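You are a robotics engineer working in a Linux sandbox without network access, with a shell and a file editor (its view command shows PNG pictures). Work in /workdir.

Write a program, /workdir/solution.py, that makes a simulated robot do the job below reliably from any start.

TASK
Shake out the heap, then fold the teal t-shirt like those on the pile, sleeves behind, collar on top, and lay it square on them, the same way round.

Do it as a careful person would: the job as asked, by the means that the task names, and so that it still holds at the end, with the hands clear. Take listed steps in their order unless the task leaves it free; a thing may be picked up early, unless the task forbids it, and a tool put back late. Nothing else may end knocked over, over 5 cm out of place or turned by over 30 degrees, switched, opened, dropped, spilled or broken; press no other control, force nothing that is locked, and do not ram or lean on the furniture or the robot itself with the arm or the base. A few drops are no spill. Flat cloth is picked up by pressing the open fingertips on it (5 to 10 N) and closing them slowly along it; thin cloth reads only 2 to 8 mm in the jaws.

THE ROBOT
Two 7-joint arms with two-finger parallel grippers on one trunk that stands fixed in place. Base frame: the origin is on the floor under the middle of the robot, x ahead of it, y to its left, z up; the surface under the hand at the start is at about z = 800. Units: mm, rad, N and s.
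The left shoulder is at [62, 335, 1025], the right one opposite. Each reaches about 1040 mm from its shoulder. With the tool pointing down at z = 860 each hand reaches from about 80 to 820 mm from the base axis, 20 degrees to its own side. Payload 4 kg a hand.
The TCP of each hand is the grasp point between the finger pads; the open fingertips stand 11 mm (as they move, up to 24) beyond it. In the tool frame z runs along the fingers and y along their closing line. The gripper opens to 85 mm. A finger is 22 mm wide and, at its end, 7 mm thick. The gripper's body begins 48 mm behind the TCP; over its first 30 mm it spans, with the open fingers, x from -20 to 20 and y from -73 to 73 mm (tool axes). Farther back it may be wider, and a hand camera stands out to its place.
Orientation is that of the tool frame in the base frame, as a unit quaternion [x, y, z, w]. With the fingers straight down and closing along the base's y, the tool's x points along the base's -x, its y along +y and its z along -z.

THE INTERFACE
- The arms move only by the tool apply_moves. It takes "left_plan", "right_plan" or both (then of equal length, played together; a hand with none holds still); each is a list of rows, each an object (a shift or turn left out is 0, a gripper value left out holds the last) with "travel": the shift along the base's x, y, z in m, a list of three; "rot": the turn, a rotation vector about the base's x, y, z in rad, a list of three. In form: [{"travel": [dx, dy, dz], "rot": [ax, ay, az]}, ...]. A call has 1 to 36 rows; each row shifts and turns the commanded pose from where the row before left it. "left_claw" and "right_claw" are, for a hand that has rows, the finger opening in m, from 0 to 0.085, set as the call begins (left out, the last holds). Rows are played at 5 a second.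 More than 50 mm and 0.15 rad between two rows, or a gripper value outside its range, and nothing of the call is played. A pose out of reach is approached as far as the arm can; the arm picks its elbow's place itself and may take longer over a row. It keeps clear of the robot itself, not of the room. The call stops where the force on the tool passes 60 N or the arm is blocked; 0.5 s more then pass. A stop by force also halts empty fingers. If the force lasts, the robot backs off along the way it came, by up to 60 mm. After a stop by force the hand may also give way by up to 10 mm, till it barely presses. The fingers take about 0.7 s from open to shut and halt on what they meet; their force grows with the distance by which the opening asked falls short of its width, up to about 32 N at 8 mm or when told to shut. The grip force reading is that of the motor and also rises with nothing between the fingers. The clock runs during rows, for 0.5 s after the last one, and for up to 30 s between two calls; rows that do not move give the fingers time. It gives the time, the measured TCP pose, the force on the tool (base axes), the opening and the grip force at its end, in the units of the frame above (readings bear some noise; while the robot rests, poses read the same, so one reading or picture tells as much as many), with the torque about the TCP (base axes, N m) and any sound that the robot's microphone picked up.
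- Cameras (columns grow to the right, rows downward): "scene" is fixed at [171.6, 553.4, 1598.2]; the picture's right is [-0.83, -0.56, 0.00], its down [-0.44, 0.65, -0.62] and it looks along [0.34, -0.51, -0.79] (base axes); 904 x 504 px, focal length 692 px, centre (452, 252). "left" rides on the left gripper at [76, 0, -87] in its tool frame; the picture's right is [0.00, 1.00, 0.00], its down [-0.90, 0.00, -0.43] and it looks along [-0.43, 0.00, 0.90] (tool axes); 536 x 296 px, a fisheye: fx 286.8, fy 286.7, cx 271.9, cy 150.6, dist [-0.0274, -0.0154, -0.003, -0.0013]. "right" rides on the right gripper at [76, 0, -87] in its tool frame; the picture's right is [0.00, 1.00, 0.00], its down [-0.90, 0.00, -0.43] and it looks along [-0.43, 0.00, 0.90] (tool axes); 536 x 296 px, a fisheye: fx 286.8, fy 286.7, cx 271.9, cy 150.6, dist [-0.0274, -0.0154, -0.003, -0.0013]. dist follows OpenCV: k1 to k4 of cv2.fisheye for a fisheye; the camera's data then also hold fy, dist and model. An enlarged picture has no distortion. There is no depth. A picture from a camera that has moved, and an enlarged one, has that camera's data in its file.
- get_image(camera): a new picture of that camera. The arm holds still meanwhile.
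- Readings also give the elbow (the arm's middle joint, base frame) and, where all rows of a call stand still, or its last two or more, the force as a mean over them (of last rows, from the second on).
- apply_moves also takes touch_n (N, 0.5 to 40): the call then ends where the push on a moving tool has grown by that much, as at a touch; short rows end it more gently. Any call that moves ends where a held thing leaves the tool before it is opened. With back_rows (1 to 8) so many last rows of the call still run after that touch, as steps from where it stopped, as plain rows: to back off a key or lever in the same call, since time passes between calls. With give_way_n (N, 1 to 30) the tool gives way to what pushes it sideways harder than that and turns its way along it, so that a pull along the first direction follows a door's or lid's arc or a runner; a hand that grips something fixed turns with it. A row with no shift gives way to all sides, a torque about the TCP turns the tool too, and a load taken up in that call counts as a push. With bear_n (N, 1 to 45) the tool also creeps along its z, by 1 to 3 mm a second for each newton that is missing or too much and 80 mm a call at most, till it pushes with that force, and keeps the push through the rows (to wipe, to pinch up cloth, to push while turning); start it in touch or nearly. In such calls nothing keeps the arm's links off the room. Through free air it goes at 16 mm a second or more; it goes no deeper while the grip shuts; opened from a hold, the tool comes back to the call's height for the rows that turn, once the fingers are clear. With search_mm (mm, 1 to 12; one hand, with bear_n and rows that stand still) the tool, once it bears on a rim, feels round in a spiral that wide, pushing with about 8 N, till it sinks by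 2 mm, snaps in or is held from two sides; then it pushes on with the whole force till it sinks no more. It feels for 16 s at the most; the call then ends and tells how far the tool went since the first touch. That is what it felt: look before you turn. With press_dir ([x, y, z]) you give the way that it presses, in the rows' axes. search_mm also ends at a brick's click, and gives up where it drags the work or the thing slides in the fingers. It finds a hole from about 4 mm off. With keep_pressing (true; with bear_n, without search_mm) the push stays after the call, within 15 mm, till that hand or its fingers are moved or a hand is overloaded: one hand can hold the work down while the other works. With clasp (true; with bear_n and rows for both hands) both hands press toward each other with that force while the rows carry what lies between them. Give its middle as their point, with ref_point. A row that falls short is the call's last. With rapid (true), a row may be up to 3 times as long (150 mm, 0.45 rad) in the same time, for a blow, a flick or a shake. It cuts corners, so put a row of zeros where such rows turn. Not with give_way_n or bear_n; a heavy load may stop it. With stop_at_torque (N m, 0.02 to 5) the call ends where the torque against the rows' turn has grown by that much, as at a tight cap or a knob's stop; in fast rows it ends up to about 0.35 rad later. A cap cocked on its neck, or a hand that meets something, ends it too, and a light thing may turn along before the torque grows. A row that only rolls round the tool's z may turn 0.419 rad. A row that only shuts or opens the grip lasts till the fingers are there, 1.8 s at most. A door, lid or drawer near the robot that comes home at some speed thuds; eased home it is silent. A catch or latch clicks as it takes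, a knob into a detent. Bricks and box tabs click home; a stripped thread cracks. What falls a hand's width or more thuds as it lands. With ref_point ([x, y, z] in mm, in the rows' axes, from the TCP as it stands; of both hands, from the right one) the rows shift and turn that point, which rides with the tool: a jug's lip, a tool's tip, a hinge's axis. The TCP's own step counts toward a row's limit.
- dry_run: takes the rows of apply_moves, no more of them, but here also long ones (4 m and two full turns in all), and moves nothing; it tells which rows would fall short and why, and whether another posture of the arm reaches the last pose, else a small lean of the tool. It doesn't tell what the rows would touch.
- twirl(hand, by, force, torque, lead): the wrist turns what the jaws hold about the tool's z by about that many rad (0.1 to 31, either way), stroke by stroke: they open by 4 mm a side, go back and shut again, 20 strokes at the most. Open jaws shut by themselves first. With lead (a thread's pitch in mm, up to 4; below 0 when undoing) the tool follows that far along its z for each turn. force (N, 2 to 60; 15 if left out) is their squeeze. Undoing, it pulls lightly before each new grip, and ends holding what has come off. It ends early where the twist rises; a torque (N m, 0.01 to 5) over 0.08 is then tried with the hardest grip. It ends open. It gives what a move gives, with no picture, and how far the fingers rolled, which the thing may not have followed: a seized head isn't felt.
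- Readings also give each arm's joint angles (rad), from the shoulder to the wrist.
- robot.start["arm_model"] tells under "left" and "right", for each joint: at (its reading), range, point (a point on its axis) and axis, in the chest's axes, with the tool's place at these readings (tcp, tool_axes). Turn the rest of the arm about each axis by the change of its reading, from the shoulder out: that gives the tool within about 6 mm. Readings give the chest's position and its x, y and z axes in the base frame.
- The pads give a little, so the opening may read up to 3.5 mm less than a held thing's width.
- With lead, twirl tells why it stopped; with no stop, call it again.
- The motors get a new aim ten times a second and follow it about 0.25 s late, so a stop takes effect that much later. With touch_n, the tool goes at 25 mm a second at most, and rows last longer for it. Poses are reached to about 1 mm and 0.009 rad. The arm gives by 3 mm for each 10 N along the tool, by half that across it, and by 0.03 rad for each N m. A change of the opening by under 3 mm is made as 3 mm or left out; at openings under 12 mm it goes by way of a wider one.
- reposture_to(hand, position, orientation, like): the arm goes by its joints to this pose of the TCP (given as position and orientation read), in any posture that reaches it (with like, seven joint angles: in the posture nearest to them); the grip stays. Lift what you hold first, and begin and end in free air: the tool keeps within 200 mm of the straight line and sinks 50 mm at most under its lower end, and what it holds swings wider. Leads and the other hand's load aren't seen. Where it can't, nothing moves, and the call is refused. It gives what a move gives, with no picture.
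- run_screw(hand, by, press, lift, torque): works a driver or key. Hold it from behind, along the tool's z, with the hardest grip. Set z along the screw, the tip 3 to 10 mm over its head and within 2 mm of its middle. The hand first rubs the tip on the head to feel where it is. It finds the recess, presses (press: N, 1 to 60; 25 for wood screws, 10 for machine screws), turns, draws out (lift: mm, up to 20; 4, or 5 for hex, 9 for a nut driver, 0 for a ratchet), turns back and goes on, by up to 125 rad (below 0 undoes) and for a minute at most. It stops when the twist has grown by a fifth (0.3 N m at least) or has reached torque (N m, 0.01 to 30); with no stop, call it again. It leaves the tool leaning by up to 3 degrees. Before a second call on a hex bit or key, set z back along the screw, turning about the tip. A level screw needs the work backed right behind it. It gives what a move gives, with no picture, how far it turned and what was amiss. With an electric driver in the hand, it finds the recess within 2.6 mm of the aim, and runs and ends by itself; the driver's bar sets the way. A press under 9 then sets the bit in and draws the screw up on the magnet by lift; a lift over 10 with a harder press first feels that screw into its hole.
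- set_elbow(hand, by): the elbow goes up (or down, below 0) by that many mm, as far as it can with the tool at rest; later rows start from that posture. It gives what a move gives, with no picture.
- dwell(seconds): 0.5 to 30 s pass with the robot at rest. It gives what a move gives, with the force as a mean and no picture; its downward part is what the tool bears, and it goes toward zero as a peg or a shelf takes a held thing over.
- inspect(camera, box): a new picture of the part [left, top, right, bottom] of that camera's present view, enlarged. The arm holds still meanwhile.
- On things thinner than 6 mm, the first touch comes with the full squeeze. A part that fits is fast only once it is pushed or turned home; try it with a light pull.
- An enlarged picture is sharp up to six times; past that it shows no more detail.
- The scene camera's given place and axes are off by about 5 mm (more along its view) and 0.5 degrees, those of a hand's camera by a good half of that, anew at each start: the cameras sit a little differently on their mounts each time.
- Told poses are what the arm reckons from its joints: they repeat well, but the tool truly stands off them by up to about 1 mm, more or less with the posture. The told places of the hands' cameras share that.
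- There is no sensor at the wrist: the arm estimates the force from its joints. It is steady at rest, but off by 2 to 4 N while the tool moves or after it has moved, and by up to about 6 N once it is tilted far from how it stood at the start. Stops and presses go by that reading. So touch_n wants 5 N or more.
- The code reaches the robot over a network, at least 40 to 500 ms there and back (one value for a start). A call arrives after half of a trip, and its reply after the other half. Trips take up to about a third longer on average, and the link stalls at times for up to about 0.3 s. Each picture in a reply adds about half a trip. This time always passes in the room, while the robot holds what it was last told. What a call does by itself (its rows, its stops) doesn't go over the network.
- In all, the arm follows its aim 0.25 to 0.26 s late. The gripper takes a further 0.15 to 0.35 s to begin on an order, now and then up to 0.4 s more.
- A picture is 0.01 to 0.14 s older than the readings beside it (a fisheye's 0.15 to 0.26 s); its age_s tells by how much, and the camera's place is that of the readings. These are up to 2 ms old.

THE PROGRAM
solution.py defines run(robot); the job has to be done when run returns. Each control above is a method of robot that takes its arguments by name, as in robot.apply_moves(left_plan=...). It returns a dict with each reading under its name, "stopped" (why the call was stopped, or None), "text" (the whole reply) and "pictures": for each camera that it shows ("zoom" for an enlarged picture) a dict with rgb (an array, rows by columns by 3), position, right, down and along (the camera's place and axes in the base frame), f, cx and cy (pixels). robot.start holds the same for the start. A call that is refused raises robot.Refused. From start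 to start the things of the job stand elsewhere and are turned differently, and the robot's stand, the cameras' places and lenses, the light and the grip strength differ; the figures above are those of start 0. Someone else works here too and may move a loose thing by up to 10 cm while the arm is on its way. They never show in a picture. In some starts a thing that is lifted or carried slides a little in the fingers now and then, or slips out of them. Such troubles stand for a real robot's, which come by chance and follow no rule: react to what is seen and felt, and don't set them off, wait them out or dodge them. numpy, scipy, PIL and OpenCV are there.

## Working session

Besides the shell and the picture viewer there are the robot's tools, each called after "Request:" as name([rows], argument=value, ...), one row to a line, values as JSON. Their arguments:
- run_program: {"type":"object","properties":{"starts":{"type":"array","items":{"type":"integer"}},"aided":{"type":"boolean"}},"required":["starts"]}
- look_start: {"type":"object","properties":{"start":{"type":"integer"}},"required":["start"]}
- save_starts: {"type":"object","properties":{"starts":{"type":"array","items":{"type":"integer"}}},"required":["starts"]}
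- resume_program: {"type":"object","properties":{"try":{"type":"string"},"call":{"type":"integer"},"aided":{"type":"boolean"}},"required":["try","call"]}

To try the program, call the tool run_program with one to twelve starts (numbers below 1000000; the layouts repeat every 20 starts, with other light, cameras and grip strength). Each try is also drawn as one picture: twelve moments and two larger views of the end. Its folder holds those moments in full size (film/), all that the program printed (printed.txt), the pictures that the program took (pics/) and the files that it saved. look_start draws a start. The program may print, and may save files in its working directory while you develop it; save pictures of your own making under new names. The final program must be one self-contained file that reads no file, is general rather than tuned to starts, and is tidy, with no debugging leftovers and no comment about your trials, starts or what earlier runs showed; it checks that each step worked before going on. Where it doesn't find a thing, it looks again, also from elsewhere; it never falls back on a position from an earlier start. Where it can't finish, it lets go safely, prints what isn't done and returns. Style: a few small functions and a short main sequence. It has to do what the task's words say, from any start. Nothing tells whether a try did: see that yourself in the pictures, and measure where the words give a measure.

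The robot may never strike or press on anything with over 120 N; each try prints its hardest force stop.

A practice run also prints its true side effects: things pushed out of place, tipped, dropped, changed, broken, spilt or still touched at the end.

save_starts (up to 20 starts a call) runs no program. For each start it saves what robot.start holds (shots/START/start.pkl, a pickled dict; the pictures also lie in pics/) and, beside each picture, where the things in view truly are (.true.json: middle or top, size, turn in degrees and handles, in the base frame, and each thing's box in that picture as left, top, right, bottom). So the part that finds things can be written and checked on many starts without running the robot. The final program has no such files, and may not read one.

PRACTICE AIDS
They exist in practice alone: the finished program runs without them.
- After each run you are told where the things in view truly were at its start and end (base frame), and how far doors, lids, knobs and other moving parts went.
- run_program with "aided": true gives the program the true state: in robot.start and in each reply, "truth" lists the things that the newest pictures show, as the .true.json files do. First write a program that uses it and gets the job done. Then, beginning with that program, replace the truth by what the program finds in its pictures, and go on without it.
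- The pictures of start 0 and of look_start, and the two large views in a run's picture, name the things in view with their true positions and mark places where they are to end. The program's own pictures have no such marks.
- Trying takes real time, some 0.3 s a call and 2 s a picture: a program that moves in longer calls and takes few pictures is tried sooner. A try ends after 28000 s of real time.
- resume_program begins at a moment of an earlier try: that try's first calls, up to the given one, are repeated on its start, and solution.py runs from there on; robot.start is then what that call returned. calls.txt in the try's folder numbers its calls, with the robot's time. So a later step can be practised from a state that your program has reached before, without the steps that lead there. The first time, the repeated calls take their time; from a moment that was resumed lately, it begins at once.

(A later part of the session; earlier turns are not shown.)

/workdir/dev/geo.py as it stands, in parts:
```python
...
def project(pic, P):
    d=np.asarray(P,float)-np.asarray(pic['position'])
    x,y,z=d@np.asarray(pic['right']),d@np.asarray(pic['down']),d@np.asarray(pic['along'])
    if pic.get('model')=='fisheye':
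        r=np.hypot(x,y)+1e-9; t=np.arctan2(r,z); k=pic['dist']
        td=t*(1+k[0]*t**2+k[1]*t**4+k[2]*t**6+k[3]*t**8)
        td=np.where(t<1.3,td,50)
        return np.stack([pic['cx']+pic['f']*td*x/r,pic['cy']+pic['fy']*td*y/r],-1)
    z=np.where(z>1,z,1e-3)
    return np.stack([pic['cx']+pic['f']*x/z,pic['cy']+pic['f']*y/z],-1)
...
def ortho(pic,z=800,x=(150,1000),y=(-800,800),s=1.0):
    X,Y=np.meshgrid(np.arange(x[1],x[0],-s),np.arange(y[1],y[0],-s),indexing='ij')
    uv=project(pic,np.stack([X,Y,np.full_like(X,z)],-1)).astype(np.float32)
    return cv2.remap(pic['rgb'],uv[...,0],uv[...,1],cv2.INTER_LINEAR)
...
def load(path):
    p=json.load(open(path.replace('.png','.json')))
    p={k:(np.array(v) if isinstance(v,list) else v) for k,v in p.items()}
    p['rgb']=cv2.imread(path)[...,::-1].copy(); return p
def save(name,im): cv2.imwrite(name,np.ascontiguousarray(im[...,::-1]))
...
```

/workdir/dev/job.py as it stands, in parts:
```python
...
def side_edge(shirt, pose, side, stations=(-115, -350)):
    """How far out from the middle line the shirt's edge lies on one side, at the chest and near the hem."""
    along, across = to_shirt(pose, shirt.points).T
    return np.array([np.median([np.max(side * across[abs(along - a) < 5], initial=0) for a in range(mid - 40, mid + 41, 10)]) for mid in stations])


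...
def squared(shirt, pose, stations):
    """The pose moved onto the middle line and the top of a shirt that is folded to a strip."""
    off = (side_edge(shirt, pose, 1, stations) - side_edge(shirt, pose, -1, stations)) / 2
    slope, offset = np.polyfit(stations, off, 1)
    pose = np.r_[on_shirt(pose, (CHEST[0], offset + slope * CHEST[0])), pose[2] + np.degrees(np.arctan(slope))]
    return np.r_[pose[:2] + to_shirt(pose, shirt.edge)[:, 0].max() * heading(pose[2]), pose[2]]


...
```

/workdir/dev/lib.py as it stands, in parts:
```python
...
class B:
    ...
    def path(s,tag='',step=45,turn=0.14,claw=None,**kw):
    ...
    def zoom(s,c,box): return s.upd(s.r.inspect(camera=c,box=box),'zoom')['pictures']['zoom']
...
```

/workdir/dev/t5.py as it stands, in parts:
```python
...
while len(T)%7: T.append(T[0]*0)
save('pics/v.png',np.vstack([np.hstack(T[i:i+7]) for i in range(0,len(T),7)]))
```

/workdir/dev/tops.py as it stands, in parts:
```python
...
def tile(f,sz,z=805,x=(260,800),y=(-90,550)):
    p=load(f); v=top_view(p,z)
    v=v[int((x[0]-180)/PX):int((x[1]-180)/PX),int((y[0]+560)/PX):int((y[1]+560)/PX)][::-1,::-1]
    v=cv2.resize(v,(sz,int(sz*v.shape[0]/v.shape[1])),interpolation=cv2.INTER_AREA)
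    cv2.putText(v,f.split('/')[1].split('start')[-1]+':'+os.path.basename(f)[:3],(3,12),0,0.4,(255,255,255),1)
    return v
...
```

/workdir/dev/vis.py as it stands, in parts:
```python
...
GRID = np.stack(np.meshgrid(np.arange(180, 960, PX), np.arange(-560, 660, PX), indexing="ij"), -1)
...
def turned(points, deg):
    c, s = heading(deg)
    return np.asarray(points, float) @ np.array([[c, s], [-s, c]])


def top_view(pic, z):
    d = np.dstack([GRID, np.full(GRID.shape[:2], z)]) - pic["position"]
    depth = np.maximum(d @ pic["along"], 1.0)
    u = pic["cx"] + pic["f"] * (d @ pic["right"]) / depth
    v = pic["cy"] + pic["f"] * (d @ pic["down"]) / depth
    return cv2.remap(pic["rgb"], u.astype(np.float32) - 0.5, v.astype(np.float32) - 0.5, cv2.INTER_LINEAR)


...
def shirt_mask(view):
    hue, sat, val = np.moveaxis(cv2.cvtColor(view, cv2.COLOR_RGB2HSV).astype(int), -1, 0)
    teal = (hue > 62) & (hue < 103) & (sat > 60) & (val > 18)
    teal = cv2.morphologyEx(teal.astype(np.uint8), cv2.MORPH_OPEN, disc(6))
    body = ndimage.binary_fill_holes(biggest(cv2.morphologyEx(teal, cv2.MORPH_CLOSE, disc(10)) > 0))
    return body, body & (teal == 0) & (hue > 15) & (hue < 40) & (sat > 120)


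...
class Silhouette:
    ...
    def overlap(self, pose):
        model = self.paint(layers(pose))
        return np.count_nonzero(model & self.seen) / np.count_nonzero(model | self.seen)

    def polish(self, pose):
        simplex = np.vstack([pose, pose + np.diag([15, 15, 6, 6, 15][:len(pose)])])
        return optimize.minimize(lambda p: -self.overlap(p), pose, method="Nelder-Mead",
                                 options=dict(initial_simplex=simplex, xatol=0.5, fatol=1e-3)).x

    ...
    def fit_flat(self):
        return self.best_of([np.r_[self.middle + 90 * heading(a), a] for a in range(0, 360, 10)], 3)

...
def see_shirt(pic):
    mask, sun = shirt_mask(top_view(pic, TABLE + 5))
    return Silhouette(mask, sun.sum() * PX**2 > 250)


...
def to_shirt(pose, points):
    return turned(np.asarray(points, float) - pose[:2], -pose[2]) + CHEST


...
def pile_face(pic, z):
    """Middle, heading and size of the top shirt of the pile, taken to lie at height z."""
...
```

```bash
cd /workdir; grep '^#' runs/011_start5/log.txt | cut -c1-200 | head -90
```

```text
#1 t=8.4 w=6 repostu unwind<<module> L[508, 391, 1086, 0, 0, -180] f[1, 0, 0] o85.1 R[420, -249, 1181, 25, 0, 0] f[-1, 1, 0] o85.1  
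#2 t=15.9 w=13 repostu unwind<<module> L[390, 230, 1310, 25, 0, 0] f[1, 1, 0] o85.1 R[420, -250, 1180, 25, 0, 0] f[0, 0, 0] o85.1  
#3 t=16.7 w=14 apply_m reach<look L[391, 231, 1311, 25, 0, 0] f[0, 1, -1] o85.1 R[420, -250, 1180, 25, 0, 0] f[0, 1, 0] o85.1  
#5 t=17.8 w=16 inspect picture<look L[391, 230, 1311, 25, 0, 0] f[0, 1, -1] o85.1 R[420, -250, 1180, 25, 0, 0] f[0, 1, 0] o85.1  
#6 t=21.1 w=19 apply_m reach<shake_out L[391, 230, 1311, 25, 0, 0] f[-1, 1, -2] o85.1 R[483, 145, 972, 0, 0, 0] f[0, -1, 0] o60.3  
#7 t=22.4 w=26 apply_m shake_out<lay_flat L[391, 230, 1311, 25, 0, 0] f[0, 1, -1] o85.1 R[483, 145, 842, 0, 0, 0] f[0, -1, 0] o60.3  
#8 t=25.3 w=56 apply_m shake_out<lay_flat L[391, 230, 1311, 25, 0, 0] f[0, 1, -1] o85.1 R[482, 145, 841, 0, 0, 0] f[0, 0, 0] o8.9  
#9 t=27.4 w=93 apply_m reach<hang_and_drag L[379, 570, 1200, 1, 1, 0] f[0, 0, -1] o85.1 R[482, 145, 841, 0, 0, 0] f[-1, 0, 1] o8.9  
#10 t=29.6 w=173 apply_m hang_and_drag<shake_out L[380, 570, 1200, 1, 1, 0] f[0, 0, -1] o85.1 R[480, 200, 1401, 34, 44, 0] f[-1, 2, -2] o8.5  
#11 t=33.4 w=236 apply_m shake<hang_and_drag L[379, 570, 1200, 1, 1, 0] f[0, 0, -1] o85.1 R[480, 200, 1400, 35, 44, 0] f[-1, 0, -2] o8.5  
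#12 t=37.4 w=334 apply_m hang_and_drag<shake_out L[380, 570, 1200, 1, 1, 0] f[1, -2, 0] o85.1 R[480, -10, 850, 0, 0, 0] f[0, -1, 0] o8.1  
#13 t=38.7 w=362 apply_m reach<shake_out L[389, 379, 1249, 25, 0, 0] f[1, 0, -1] o85.1 R[480, -9, 850, 0, 0, 0] f[0, 0, 0] o8.1  
#15 t=39.8 w=389 inspect picture<shake_out L[390, 380, 1250, 25, 0, 0] f[1, 1, 1] o85.1 R[480, -10, 850, 0, 0, 0] f[0, 0, -1] o8.1  
#16 t=41.9 w=436 apply_m reach<pinch L[570, 182, 890, 0, 0, -7] f[2, -1, 0] o40.3 R[480, -10, 850, 0, 0, 0] f[-1, 0, 0] o8.1  
#17 t=43.1 w=463 apply_m pinch<shake_out L[569, 182, 806, 0, 0, -8] f[0, 0, 0] o40.3 R[480, -9, 850, 0, 0, 0] f[-1, 0, 0] o8.1  
#18 t=44.9 w=512 apply_m pinch<shake_out L[570, 182, 801, 0, 0, -8] f[0, 1, 7] o40.3 R[480, -9, 850, 0, 0, 0] f[-1, 0, 0] o8.1  
#19 t=46.2 w=552 apply_m pinch<shake_out L[570, 180, 803, 1, -1, -8] f[0, 0, 7] o2.2 R[480, -10, 850, 0, 0, 0] f[0, 0, 0] o8.1  
#20 t=47.5 w=581 apply_m let_go<shake_out L[570, 180, 803, 1, -1, -8] f[0, 0, 8] o2.2 R[480, -10, 850, 0, 0, 0] f[0, 0, 0] o35.9  
#21 t=48.5 w=600 apply_m let_go<shake_out L[570, 180, 803, 1, -1, -8] f[0, 0, 8] o2.2 R[480, -10, 920, 0, 0, 0] f[0, 0, -2] o35.9  
#22 t=49.7 w=615 apply_m reach<hang_and_drag L[570, 180, 803, 1, -1, -8] f[-1, -1, 7] o2.2 R[420, -200, 1150, 0, 0, 0] f[-1, 1, 0] o35.9  
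#23 t=52.8 w=657 apply_m hang_and_drag<shake_out L[479, 261, 1394, 33, -6, 0] f[1, -1, 0] o2.2 R[420, -200, 1150, 0, 0, 0] f[-2, -1, 1] o35.9  
#24 t=57.7 w=704 apply_m shake<hang_and_drag L[479, 261, 1395, 33, -6, 0] f[2, 0, 0] o2.2 R[420, -200, 1150, 0, 0, 0] f[-1, -1, 0] o35.9  
#25 t=61.9 w=760 apply_m hang_and_drag<shake_out L[481, 471, 851, 0, 0, 0] f[0, 0, 0] o2.2 R[420, -200, 1150, 0, 0, 0] f[-1, 0, 0] o35.9  
#26 t=63.4 w=780 apply_m reach<shake_out L[480, 470, 851, 0, 0, 0] f[0, 1, -1] o2.2 R[390, 80, 1250, 25, 0, 0] f[-2, -1, 1] o84.7  
#28 t=64.5 w=794 inspect picture<shake_out L[481, 470, 851, 0, 0, 0] f[1, 0, 0] o2.2 R[390, 80, 1250, 25, 0, 0] f[-1, -2, 0] o84.7  
#29 t=67.3 w=820 apply_m reach<pinch L[481, 470, 851, 0, 0, 0] f[0, 0, 0] o2.2 R[478, 4, 891, 0, 0, -30] f[0, -1, 0] o40.0  
#30 t=68.7 w=836 apply_m pinch<shake_out L[481, 470, 851, 0, 0, 0] f[1, 1, 0] o2.2 R[478, 2, 806, 0, 0, -31] f[-1, 0, 0] o40.0  
#31 t=70.5 w=856 apply_m pinch<shake_out L[480, 470, 851, 0, 0, 0] f[1, 1, 0] o2.2 R[479, 4, 801, 0, 0, -31] f[0, -2, 7] o40.0  
#32 t=71.9 w=871 apply_m pinch<shake_out L[480, 470, 851, 0, 0, 0] f[1, 1, 0] o2.2 R[480, 5, 803, 0, 1, -31] f[0, 2, 8] o2.2  
#33 t=74.1 w=894 apply_m let_go<shake_out L[480, 470, 849, 0, 0, 0] f[0, -1, 1] o36.3 R[480, 5, 803, 0, 1, -31] f[0, 2, 8] o2.2  
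#34 t=75.1 w=905 apply_m let_go<shake_out L[480, 471, 920, 0, 0, 0] f[0, -1, -1] o36.3 R[480, 5, 803, 0, 1, -31] f[0, 2, 7] o2.2  
#35 t=76.5 w=922 apply_m reach<hang_and_drag L[380, 570, 1199, 2, 1, 0] f[2, -1, -1] o36.3 R[480, 5, 803, 0, 1, -31] f[0, 0, 7] o2.2  
#36 t=79.8 w=962 apply_m hang_and_drag<shake_out L[380, 570, 1199, 2, 1, 0] f[0, 0, 0] o36.3 R[478, 198, 1393, 35, 44, 0] f[-1, 2, -1] o2.2  
#37 t=83.5 w=999 apply_m shake<hang_and_drag L[380, 570, 1199, 2, 1, 0] f[-1, -2, -1] o36.3 R[479, 198, 1393, 35, 44, 0] f[-2, 1, -3] o2.2  
#38 t=87.8 w=1037 apply_m hang_and_drag<shake_out L[380, 570, 1199, 2, 1, 0] f[1, -1, 0] o36.3 R[480, -9, 851, 0, 0, 0] f[-1, 0, 0] o2.2  
#39 t=89.5 w=1053 apply_m reach<shake_out L[390, 379, 1250, 25, 0, 0] f[0, 2, 0] o85.1 R[480, -9, 851, 0, 0, 0] f[1, 0, -1] o2.2  
#41 t=90.6 w=1065 inspect picture<shake_out L[390, 380, 1250, 25, 0, 0] f[0, 2, 0] o85.1 R[480, -9, 851, 0, 0, 0] f[1, 0, 0] o2.2  
#42 t=93.4 w=1090 apply_m reach<pinch L[490, 474, 891, 0, 0, 7] f[0, 0, 0] o40.0 R[480, -9, 851, 0, 0, 0] f[-1, 0, 1] o2.2  
#43 t=94.6 w=1104 apply_m pinch<shake_out L[488, 474, 807, 0, 0, 7] f[0, 0, 0] o40.0 R[480, -9, 851, 0, 0, 0] f[-1, 1, 0] o2.2  
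#44 t=96.4 w=1122 apply_m pinch<shake_out L[489, 474, 801, 0, 0, 7] f[-2, 0, 8] o40.3 R[480, -9, 851, 0, 0, 0] f[-1, 1, 0] o2.2  
#45 t=97.8 w=1143 apply_m pinch<shake_out L[490, 473, 803, 0, 0, 7] f[-1, 0, 8] o3.0 R[480, -9, 851, 0, 0, 0] f[-1, 1, 0] o2.2  
#46 t=100.1 w=1176 apply_m carry_pair<hoist L[438, 473, 1295, 16, 6, 8] f[1, -1, -1] o2.2 R[439, -13, 1300, 17, 14, 1] f[0, 1, 0] o2.2  
#47 t=101.3 w=1189 apply_m stretch<shake_and_lay L[438, 483, 1296, 17, 6, 8] f[-1, -2, -1] o2.2 R[439, -22, 1300, 16, 14, 1] f[0, 1, -1] o2.2  
#48 t=102.8 w=1204 apply_m carry_pair<shake_and_lay L[430, 477, 1299, 17, 6, 8] f[1, 0, 2] o2.2 R[430, -17, 1300, 17, 14, 1] f[0, 0, 1] o2.2  
#49 t=107.4 w=1242 apply_m shake<shake_and_lay L[430, 477, 1299, 17, 6, 8] f[-1, 0, -2] o2.2 R[430, -17, 1301, 17, 14, 1] f[-1, 0, -1] o2.2  
#50 t=112.4 w=1288 apply_m carry_pair<shake_and_lay L[701, 477, 812, 0, 0, 8] f[1, 0, 1] o2.2 R[701, -16, 811, 5, 3, 1] f[-1, 0, -1] o2.2  
#51 t=114.6 w=1306 apply_m let_go<shake_and_lay L[702, 477, 812, 0, 0, 8] f[1, 1, 1] o36.3 R[702, -17, 811, 5, 3, 1] f[-1, -1, 0] o36.3  
#52 t=115.6 w=1316 apply_m let_go<shake_and_lay L[702, 477, 883, 0, 0, 8] f[0, 2, -1] o36.6 R[701, -17, 882, 7, 4, 1] f[0, 1, 0] o36.3  
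#53 t=119.3 w=1324 apply_m reach<look L[389, 230, 1310, 25, 0, 0] f[1, 0, 0] o85.1 R[421, -250, 1179, 25, 0, 0] f[-1, -1, 0] o85.1  
#55 t=120.4 w=1327 inspect picture<look L[390, 230, 1310, 25, 0, 0] f[1, 0, 0] o85.1 R[421, -250, 1179, 25, 0, 0] f[-1, -1, 0] o85.1  
#56 t=125.0 w=1333 apply_m reach<pinch L[636, 433, 891, 0, 0, -154] f[1, 2, -1] o40.3 R[464, 210, 894, 4, 15, -105] f[1, 0, 0] o40.0  
#57 t=126.2 w=1339 apply_m pinch<pinch_pair L[635, 433, 806, 0, 0, -154] f[1, 1, 0] o40.3 R[464, 210, 810, 4, 16, -105] f[0, -1, -1] o40.0  
#58 t=128.1 w=1357 apply_m pinch<pinch_pair L[635, 433, 801, 0, 0, -154] f[0, 0, 8] o40.7 R[466, 211, 803, 4, 16, -105] f[-1, -1, 6] o40.3  
#59 t=129.7 w=1377 apply_m pinch<pinch_pair L[636, 432, 803, 0, 0, -154] f[-1, -1, 6] o2.2 R[468, 211, 805, 4, 16, -105] f[2, 0, 7] o3.0  
#60 t=133.2 w=1417 apply_m carry_pair<hoist L[438, 370, 1294, 18, 2, -116] f[2, -1, 0] o2.2 R[437, 91, 1292, 20, 22, -68] f[-1, 1, 0] o3.0  
#61 t=137.0 w=1452 apply_m shake<spread L[439, 370, 1294, 18, 2, -116] f[0, -2, -1] o2.2 R[437, 90, 1292, 20, 22, -68] f[0, 1, 0] o3.0  
#62 t=142.1 w=1503 apply_m carry_pair<spread L[385, 420, 1170, 25, 6, -26] f[4, 0, 0] o2.2 R[663, 420, 1170, 45, 57, 23] f[-2, 3, -2] o3.0  
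#63 t=145.7 w=1543 apply_m carry_pair<spread L[387, 61, 810, 20, -17, -26] f[4, 3, 4] o2.2 R[663, 60, 809, 5, 3, 23] f[-1, -1, 1] o2.2  
#64 t=147.5 w=1562 apply_m let_go<spread L[386, 61, 809, 20, -17, -26] f[2, 0, 2] o40.3 R[664, 61, 808, 5, 3, 23] f[-2, 0, 1] o40.3  
#65 t=148.7 w=1570 apply_m let_go<spread L[386, 60, 878, 19, -17, -26] f[2, -1, -2] o40.3 R[664, 60, 879, 8, 6, 23] f[0, 0, 0] o40.3  
#66 t=152.5 w=1574 apply_m reach<look L[391, 230, 1310, 25, 0, 0] f[0, 1, -2] o85.1 R[421, -249, 1180, 25, 0, 0] f[-2, 0, 0] o85.1  
#67 t=158.3 w=1581 repostu unwind<look L[391, 230, 1310, 25, 0, 0] f[2, 2, -1] o85.1 R[421, -249, 1180, 25, 0, 0] f[-1, 0, 1] o85.1  
#69 t=159.4 w=1584 inspect picture<look L[391, 230, 1310, 25, 0, 0] f[2, 2, 0] o85.1 R[421, -249, 1180, 25, 0, 0] f[-1, -1, 1] o85.1  
#70 t=159.4 w=1585 inspect close_view<fold_and_stack L[391, 230, 1310, 25, 0, 0] f[2, 2, 0] o85.1 R[421, -249, 1180, 25, 0, 0] f[-1, -1, 1] o85.1  
#71 t=163.7 w=1590 apply_m reach<pinch L[702, 373, 890, 1, 4, -96] f[0, -2, 0] o40.0 R[748, 96, 899, 5, 44, 84] f[0, 0, 0] o40.0  
#72 t=165.7 w=1600 apply_m pinch<fold_side L[703, 372, 808, 0, 4, -96] f[1, -2, 0] o40.0 R[749, 96, 813, 5, 44, 84] f[-2, 0, 0] o40.0  
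#73 t=167.5 w=1613 apply_m pinch<fold_side L[703, 373, 802, 0, 4, -96] f[-1, -1, 8] o40.3 R[749, 97, 809, 5, 44, 84] f[0, 0, 7] o40.3  
#74 t=169.1 w=1628 apply_m pinch<fold_side L[703, 373, 803, 0, 4, -96] f[-2, -2, 6] o3.3 R[749, 97, 810, 5, 44, 85] f[-2, 0, 7] o1.9  
#75 t=172.5 w=1663 apply_m fold_over<fold_side L[618, 382, 810, 0, 0, -96] f[2, -1, 3] o3.3 R[517, 120, 814, 7, 7, 84] f[0, -2, 0] o1.9  
#76 t=173.9 w=1677 apply_m let_go<fold_over L[617, 381, 809, 0, 0, -96] f[2, 0, 0] o28.1 R[518, 120, 813, 7, 7, 84] f[0, 0, 2] o28.1  
#77 t=175.7 w=1685 apply_m let_go<fold_over L[618, 382, 878, 0, 0, -96] f[0, 1, 0] o28.1 R[518, 120, 883, 7, 7, 84] f[0, -1, -2] o28.1  
#78 t=178.5 w=1688 apply_m reach<look L[390, 230, 1311, 25, 0, 0] f[-2, 1, 1] o84.7 R[420, -250, 1181, 25, 0, 0] f[-1, 0, -1] o85.1  
#80 t=179.6 w=1691 inspect picture<look L[390, 230, 1310, 25, 0, 0] f[-1, 0, 1] o84.7 R[420, -250, 1180, 25, 0, 0] f[-1, 0, 0] o85.1  
#81 t=179.6 w=1692 inspect close_view<fold_and_stack L[390, 230, 1310, 25, 0, 0] f[-1, 0, 1] o84.7 R[420, -250, 1180, 25, 0, 0] f[-1, 0, 0] o85.1  
#82 t=183.5 w=1695 apply_m reach<pinch L[419, 406, 891, 0, 0, -97] f[0, 0, -2] o39.6 R[340, 163, 891, 1, 8, 83] f[0, 0, -1] o39.6  
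#83 t=185.4 w=1706 apply_m pinch<fold_side L[417, 405, 807, 0, 0, -97] f[0, -1, 1] o39.6 R[339, 165, 809, 1, 8, 83] f[-1, -1, 0] o39.6  
#84 t=187.3 w=1723 apply_m pinch<fold_side L[419, 405, 802, 0, 0, -97] f[0, 0, 6] o40.0 R[341, 165, 803, 2, 8, 83] f[0, -2, 7] o40.3  
#85 t=189.7 w=1748 apply_m pinch<fold_side L[420, 404, 803, 0, 0, -97] f[2, 0, 7] o2.2 R[341, 166, 805, 1, 8, 83] f[1, -2, 8] o4.1  
#86 t=191.9 w=1776 apply_m fold_over<fold_side L[486, 396, 810, 4, 1, -97] f[-2, 1, 3] o2.2 R[520, 143, 812, 0, 0, 83] f[-1, -1, 3] o4.1  
#87 t=193.3 w=1797 apply_m let_go<fold_over L[485, 397, 811, 4, 1, -97] f[-1, 0, 2] o28.5 R[519, 142, 810, 0, 0, 83] f[-1, 0, 2] o28.1  
#88 t=194.4 w=1810 apply_m let_go<fold_over L[486, 396, 881, 4, 1, -97] f[-1, -1, -2] o28.5 R[519, 142, 881, 0, 0, 83] f[1, -1, 0] o28.1  
#89 t=197.1 w=1819 apply_m reach<look L[390, 231, 1310, 25, 0, 0] f[1, 1, -2] o85.1 R[419, -250, 1179, 25, 0, 0] f[-1, 1, 1] o85.1  
#91 t=198.2 w=1823 inspect picture<look L[390, 230, 1309, 25, 0, 0] f[-1, 0, -1] o85.1 R[420, -249, 1180, 25, 0, 0] f[-1, -1, 0] o85.1  
#92 t=198.2 w=1824 inspect close_view<fold_and_stack L[390, 230, 1309, 25, 0, 0] f[-1, 0, -1] o85.1 R[420, -249, 1180, 25, 0, 0] f[-1, -1, 0] o85.1  
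#93 t=202.0 w=1829 apply_m reach<pinch L[624, 421, 892, 0, 0, -5] f[1, 2, 0] o40.3 R[482, 433, 898, 39, 21, 28] f[-2, 0, 0] o40.3  
#94 t=203.9 w=1844 apply_m pinch<fold_hem L[626, 419, 806, 0, 0, -5] f[-1, 1, 1] o40.3 R[482, 434, 814, 39, 21, 28] f[0, 1, 0] o40.3  
#95 t=205.7 w=1864 apply_m pinch<fold_hem L[626, 419, 804, 0, 0, -5] f[-2, 1, 8] o40.3 R[482, 435, 811, 39, 21, 28] f[-1, 0, 6] o40.3  
#96 t=207.1 w=1881 apply_m pinch<fold_hem L[626, 418, 805, 0, 0, -5] f[-1, -2, 7] o3.3 R[484, 434, 812, 39, 21, 28] f[0, 0, 6] o4.1  
#97 t=211.5 w=1933 apply_m fold_over<fold_hem L[596, 92, 817, 0, 0, -5] f[0, 0, 3] o3.3 R[452, 104, 821, 17, 19, 28] f[0, 0, 3] o3.7  
#98 t=213.1 w=1958 apply_m let_go<fold_over L[597, 93, 817, 0, 0, -5] f[1, 2, 1] o28.1 R[452, 104, 820, 17, 19, 28] f[-1, -1, 0] o27.8  
```

```bash
cd /workdir; cat > dev/t6.py <<'EOF'
import sys,glob,os; sys.path.insert(0,'dev')
from geo import *
T=[]
for s in sys.argv[2].split(','):
    fs=sorted(glob.glob(f'runs/{sys.argv[1]}_start{s}/pics/*zoom.png'))
    f=[f for f in fs if load(f)['position'][1]<0][-1]
    p=load(f); c=p['position']
    im=ortho(p,865,x=(300,620),y=(c[1]-150,c[1]+150),s=0.7)
    cv2.putText(im,s,(5,20),0,0.7,(255,255,255),2); T.append(im[:450,:420])
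while len(T)%4: T.append(T[0]*0)
save('pics/v.png',np.vstack([np.hstack(T[i:i+4]) for i in range(0,len(T),4)]))
EOF
python3 dev/t6.py 011 0,5,1,6; for k in 0 5 1 6; do grep TRUTH runs/011_start$k/log.txt | tail -1 | cut -c1-400; done; python3 - <<'EOF'
import json
d=json.load(open('/workdir/shots/0/pics/000_scene.true.json')) if __import__('os').path.exists('/workdir/shots/0/pics/000_scene.true.json') else None
print(json.dumps(d)[:3000])
EOF
```

```text
   TRUTH {'own_corners': [[528.0, -193.0, 866.0], [518.0, -284.0, 862.0], [458.0, -230.0, 857.0], [425.0, -272.0, 853.0]], 'neck': [527.0, -251.0, 854.0], 'lies_open': 0.28, 'top_z': 887.0, 'corners': [[320.0, -327.0, 864.0], [522.0, -347.0, 853.0], [542.0, -163.0, 860.0], [348.0, -150.0, 856.0]]}
   TRUTH {'own_corners': [[512.0, -133.0, 858.0], [533.0, -247.0, 851.0], [482.0, -184.0, 865.0], [430.0, -208.0, 873.0]], 'neck': [556.0, -201.0, 849.0], 'lies_open': 0.29, 'top_z': 885.0, 'corners': [[338.0, -128.0, 849.0], [348.0, -319.0, 869.0], [545.0, -302.0, 875.0], [544.0, -119.0, 869.0]]}
   TRUTH {'own_corners': [[509.0, -92.0, 867.0], [538.0, -176.0, 869.0], [451.0, -159.0, 852.0], [404.0, -129.0, 871.0]], 'neck': [467.0, -218.0, 882.0], 'lies_open': 0.28, 'top_z': 923.0, 'corners': [[307.0, -164.0, 864.0], [380.0, -294.0, 851.0], [565.0, -231.0, 862.0], [507.0, -52.0, 856.0]]}
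   TRUTH {'own_corners': [[542.0, -240.0, 871.0], [582.0, -333.0, 858.0], [452.0, -284.0, 857.0], [445.0, -311.0, 853.0]], 'neck': [495.0, -312.0, 883.0], 'lies_open': 0.3, 'top_z': 896.0, 'corners': [[360.0, -208.0, 857.0], [382.0, -406.0, 858.0], [586.0, -379.0, 846.0], [562.0, -195.0, 857.0]]}
{"time_s": 0.0, "things": [{"name": "teal t-shirt", "centre": [490.0, 159.0, 832.0], "corners": [[389.0, 210.0, 804.0], [538.0, 42.0, 808.0], [589.0, 115.0, 802.0], [419.0, 259.0, 804.0]], "top_z": 911.0, "own_corners": [[411.0, 155.0, 801.0], [483.0, 163.0, 801.0], [539.0, 61.0, 801.0], [435.0, 236.0, 801.0]], "lies_open": 0.21, "neck": [574.0, 137.0, 805.0], "box": [368, 236, 493, 394]}, {"name": "folded red t-shirt", "centre": [442.0, -258.0, 837.0], "size": [189.0, 229.0, 21.0], "yaw": -91.0, "tilt": 0, "foot_top_z": [827.0, 848.0], "box": [526, 94, 684, 189]}, {"name": "folded blue t-shirt", "centre": [443.0, -264.0, 816.0], "size": [189.0, 229.0, 21.0], "yaw": -92.0, "tilt": 0, "foot_top_z": [804.0, 828.0], "box": [527, 135, 683, 198]}, {"name": "shirt board", "centre": [442.0, -261.0, 803.0], "size": [220.0, 270.0, 6.0], "yaw": -92.0, "tilt": 0, "foot_top_z": [800.0, 806.0], "box": [493, 96, 704, 224]}]}
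```

View /workdir/pics/v.png

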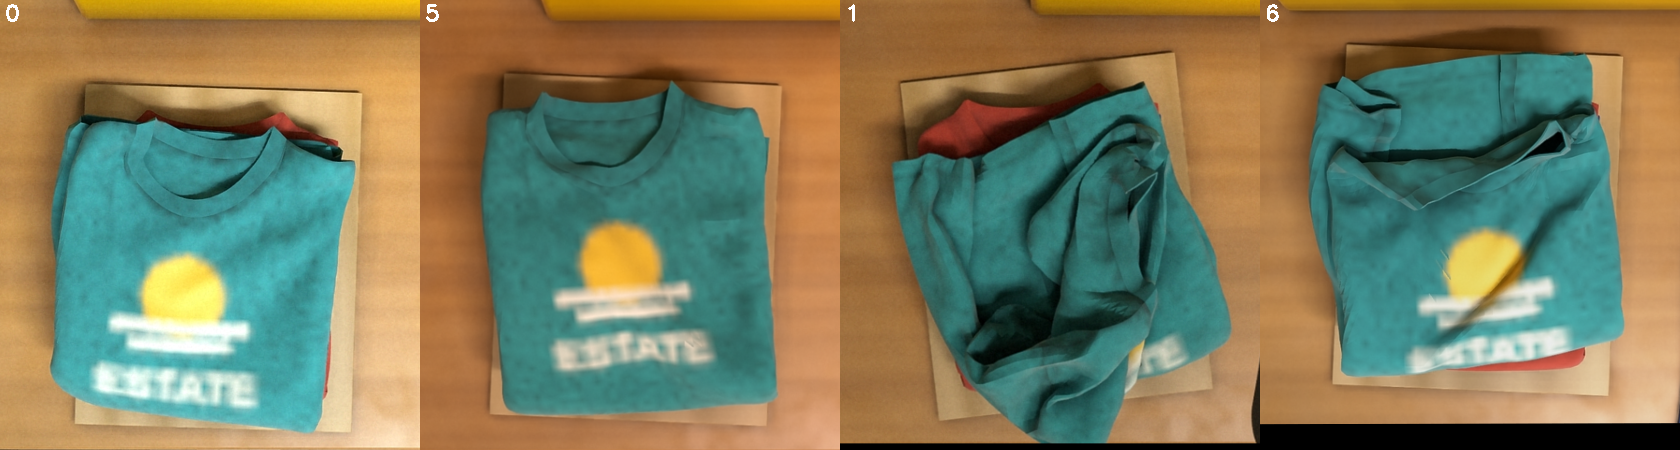

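View /workdir/runs/011_start5/film.png

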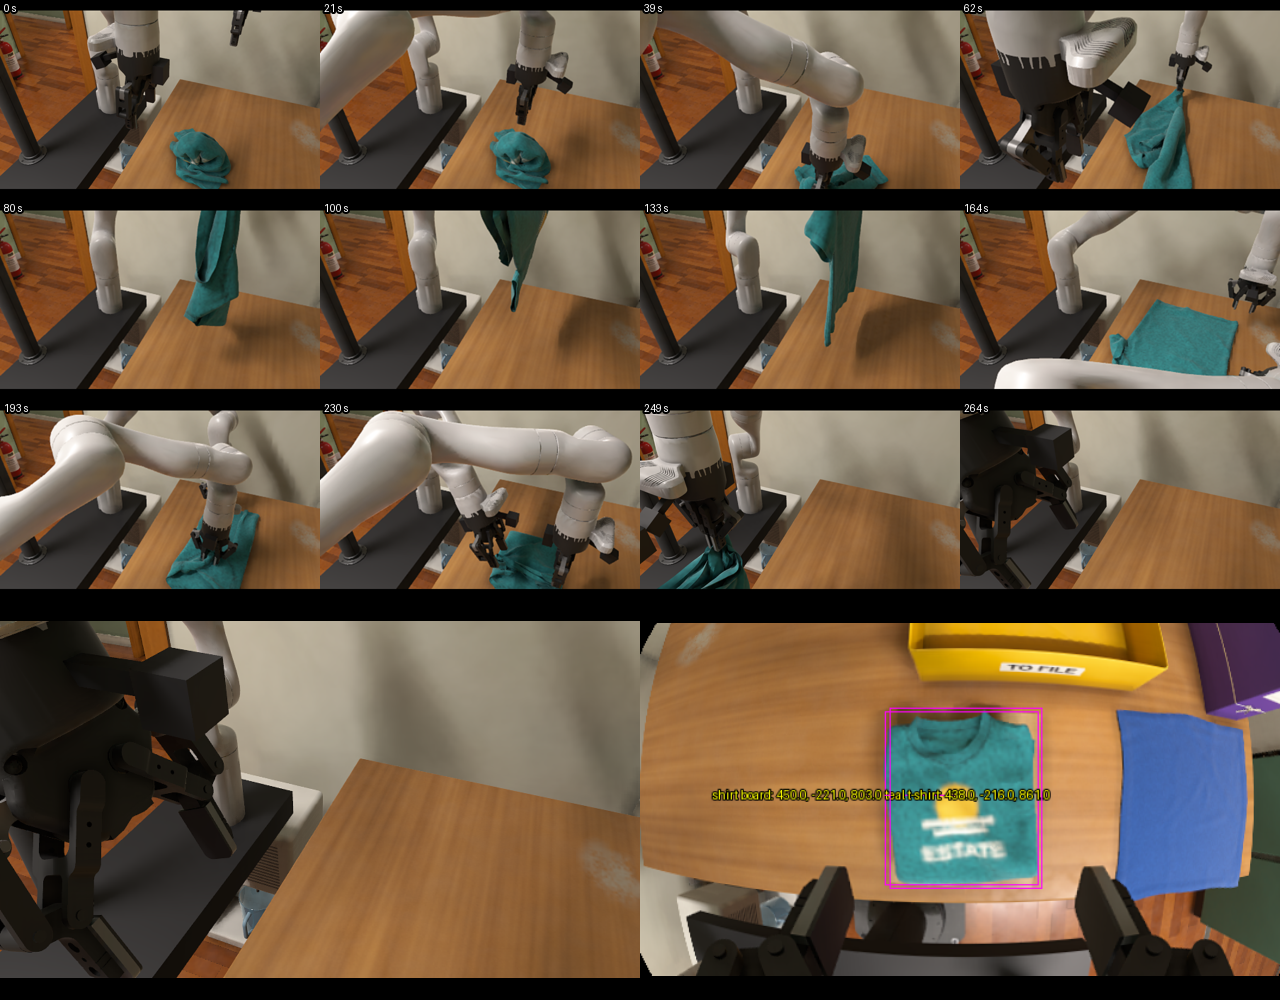

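```bash
cd /workdir; python3 - <<'EOF'
import sys,glob,pickle; sys.path.insert(0,'dev')
from geo import *
from vis import *
T=[]
for s in (4,1,6):
    ps=[load(f) for f in sorted(glob.glob(f'runs/011_start{s}/pics/*zoom.png'))]
    pics=[p for p in ps if p['position'][1]<0 and abs(p['position'][1]+250)>40 and p['position'][2]>1290][:2]
    for p in pics:
        print(s,p['position'],p['rgb'].shape,p['f'],[None if pile_face(p,z) is None else np.round(pile_face(p,z)[2]) for z in (800,850,900)])
        T.append(cv2.resize(p['rgb'],(540,400)))
save('pics/v.png',np.vstack([np.hstack(T[0::2]),np.hstack(T[1::2])]))
st=pickle.load(open('shots/0/start.pkl','rb'))
print([ (j['range']) for j in st['arm_model']['left']['joints']] if 'joints' in st['arm_model']['left'] else st['arm_model']['left'])
EOF
```

```text
4 [ 443.6 -179.8 1311.7] (536, 536, 3) 263.6 [array([236., 193.]), array([211., 175.]), None]
4 [ 442.5 -320.7 1312.5] (536, 536, 3) 263.6 [array([234., 195.]), array([211., 177.]), array([189., 158.])]
1 [ 442.8 -179.5 1311.3] (536, 536, 3) 263.6 [array([235., 196.]), array([213., 177.]), array([191., 158.])]
1 [ 442.1 -319.3 1312.4] (536, 536, 3) 263.6 [array([236., 201.]), array([213., 182.]), array([191., 162.])]
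6 [ 442.2 -180.3 1311.8] (536, 536, 3) 263.6 [array([238., 192.]), array([214., 174.]), array([190., 156.])]
6 [ 443.7 -319.8 1312.4] (536, 536, 3) 263.6 [array([236., 197.]), array([213., 179.]), array([190., 158.])]
{'at': [0.34941, 0.26669, 0.81873, 1.40534, -0.19199, 1.55073, -2.68693], 'range': [[-3.05433, 3.05433], [-2.19911, 2.19911], [-3.05433, 3.05433], [0.03491, 2.53073], [-3.05433, 3.05433], [-2.04204, 2.04204], [-3.05433, 3.05433]], 'point': [[60.0, 330.0, -128.4], [61.8, 335.0, 0.0], [116.1, 322.1, 202.9], [170.9, 297.4, 404.7], [360.9, 383.4, 399.6], [456.1, 429.8, 397.6], [456.2, 430.0, 230.1]], 'axis': [[0.0, 0.0, -1.0], [0.3423, 0.9396, 0.0], [0.2476, -0.0902, 0.9647], [-0.428, 0.883, 0.1925], [0.8981, 0.4394, -0.0186], [-0.4394, 0.8983, 0.0018], [0.0005, 0.0022, -1.0]], 'slides': [False, False, False, False, False, False, False], 'tcp': [456.3, 430.3, 88.1], 'tool_axes': [[-1.0, -0.0003, -0.0005], [-0.0003, 1.0, 0.0022], [0.0005, 0.0022, -1.0]]}
```

View /workdir/pics/v.png

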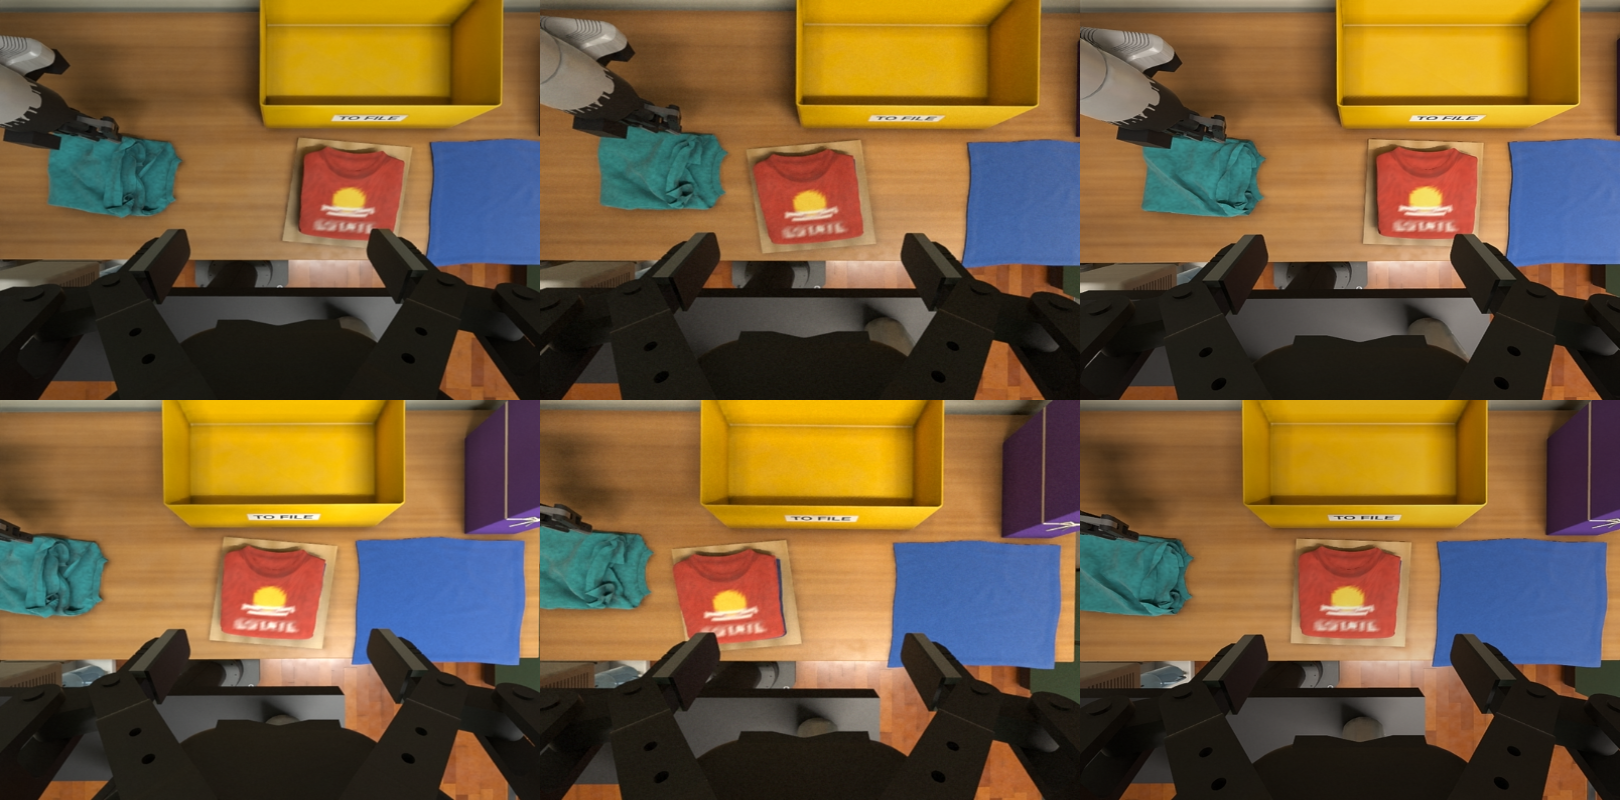

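```bash
cd /workdir; cat > dev/t7.py <<'EOF'
import sys,glob,re; sys.path.insert(0,'dev')
from geo import *
from vis import *
T=[]
for a in sys.argv[1:]:
  run,ss=a.split(':')
  for s in ss.split(','):
    ps=[load(f) for f in sorted(glob.glob(f'runs/{run}_start{s}/pics/*zoom.png'))]
    ps=[p for p in ps if p['position'][1]<0]
    pics=[p for p in ps if p['f']<300][-2:]; last=[p for p in ps if p['f']>300][-1]
    g=[pile_face(pics[0],z)[3][1]-pile_face(pics[1],z)[3][1] for z in (800,850)]; top=800+50*g[0]/(g[0]-g[1])
    c,turn,size,sun=(np.mean([pile_face(p,top)[i] for p in pics],0) for i in range(4))
    v=top_view(last,top+18); body,sn=shirt_mask(v)
    q=turned(GRID[body]-c,-turn)
    ed=np.r_[q.max(0),-q.min(0)]-np.tile(size/2,2)
    val=v.max(-1).astype(float); inner=ndimage.binary_erosion(body,iterations=5)
    smooth=cv2.medianBlur(v.max(-1),15).astype(float)
    dark=inner&(val<0.6*np.median(val[inner]))
    print(run,s,'size',np.round(size),'edges far,left,near,right',np.round(ed),'fill',round(body.sum()*4/np.prod(np.ptp(q,axis=0)),3),'sun',sn.sum()*4,np.round(turned(GRID[sn].mean(0)-sun,-turn)) if sn.any() else None,'dark',[round(float((inner&(val<k*np.median(val[inner]))).sum()*4)) for k in (0.5,0.6,0.7)])
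EOF
python3 dev/t7.py 011:0,5,1,6
```

```text
011 0 size [218. 179.] edges far,left,near,right [-9. 26. 10.  7.] fill 0.865 sun 1980 [-12.  21.] dark [272, 340, 556]
011 5 size [220. 181.] edges far,left,near,right [10. 17.  5. 11.] fill 0.868 sun 2160 [7. 7.] dark [224, 348, 932]
011 1 size [216. 182.] edges far,left,near,right [-7. 16. 39. 24.] fill 0.692 sun 0 None dark [4964, 6232, 7736]
011 6 size [218. 180.] edges far,left,near,right [12. 27. -0. 15.] fill 0.813 sun 2008 [-21. -10.] dark [2444, 3524, 5040]
```

```bash
cd /workdir; cat dev/vis.py dev/mot.py dev/job.py > /tmp/old.py; cp dev/job.py dev/job011.py; cp dev/vis.py dev/vis011.py; cp dev/mot.py dev/mot011.py; cd /tmp; python3 - <<'EOF'
import sys,glob; sys.path.insert(0,'/workdir/dev'); sys.path.insert(0,'/tmp')
from geo import *
from old import *
D={0:(108,121,134,153),1:(109,122,135,154),4:(89,102,115),5:(90,103,116,135),6:(126,138,150,169),7:(93,106,119,138),8:(93,106)}
for s,ids in D.items():
    S=[see_shirt(load(f'/workdir/runs/011_start{s}/pics/{i:03d}_zoom.png')) for i in ids]
    pose=S[0].fit_flat(); p5=S[1].polish(np.r_[pose,pose[2]+90,94]); out=[s,round(S[1].overlap(p5),3),np.round(p5[3:]-[p5[2],0])]
    pose=p5[:3]
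    for sh,st in zip(S[2:],[(-115,-350),(-70,-160)]):
        pose=squared(sh,pose,st); ext=np.ptp(to_shirt(pose,sh.edge),axis=0)
        out+=['|',np.round(ext),round(sh.area/np.prod(ext),3),np.round(side_edge(sh,pose,1,st)*2)]
    print(*out)
H=[]
for d in sorted(glob.glob('/workdir/runs/0*_start*/pics/000_right.png')):
    p=load(d); v=ortho(p,803,x=(300,600),y=(-750,400),s=3); h=cv2.cvtColor(v,cv2.COLOR_RGB2HSV).reshape(-1,3).astype(int)
    h=h[(h[:,1]>70)&(h[:,2]>40)][:,0]; t=h[(h>60)&(h<100)]; b=h[(h>=100)&(h<125)]
    if len(t)>100 and len(b)>100: H.append(np.r_[np.percentile(t,[5,50,95]),np.percentile(b,[5,50,95])])
print(len(H),np.min(H,0),np.max(H,0))
EOF
```

```text
0 0.96 [ 92. 100.] | [430. 195.] 0.935 [188. 193.] | [233. 203.] 0.902 [195. 195.]
1 0.944 [93. 96.] | [436. 198.] 0.925 [193. 195.] | [231. 212.] 0.876 [192. 206.]
4 0.96 [92. 92.] | [421. 204.] 0.9 [193. 189.]
5 0.948 [91. 95.] | [428. 198.] 0.942 [194. 189.] | [240. 202.] 0.899 [198. 195.]
6 0.953 [91. 96.] | [445. 200.] 0.898 [194. 188.] | [222. 201.] 0.887 [195. 195.]
7 0.944 [94. 95.] | [439. 196.] 0.903 [189. 187.] | [234. 198.] 0.887 [193. 188.]
8 0.967 [ 92. 102.]
58 [ 81.  86.  88. 108. 108. 109.] [ 88.  91.  92. 113. 114. 115.]
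```

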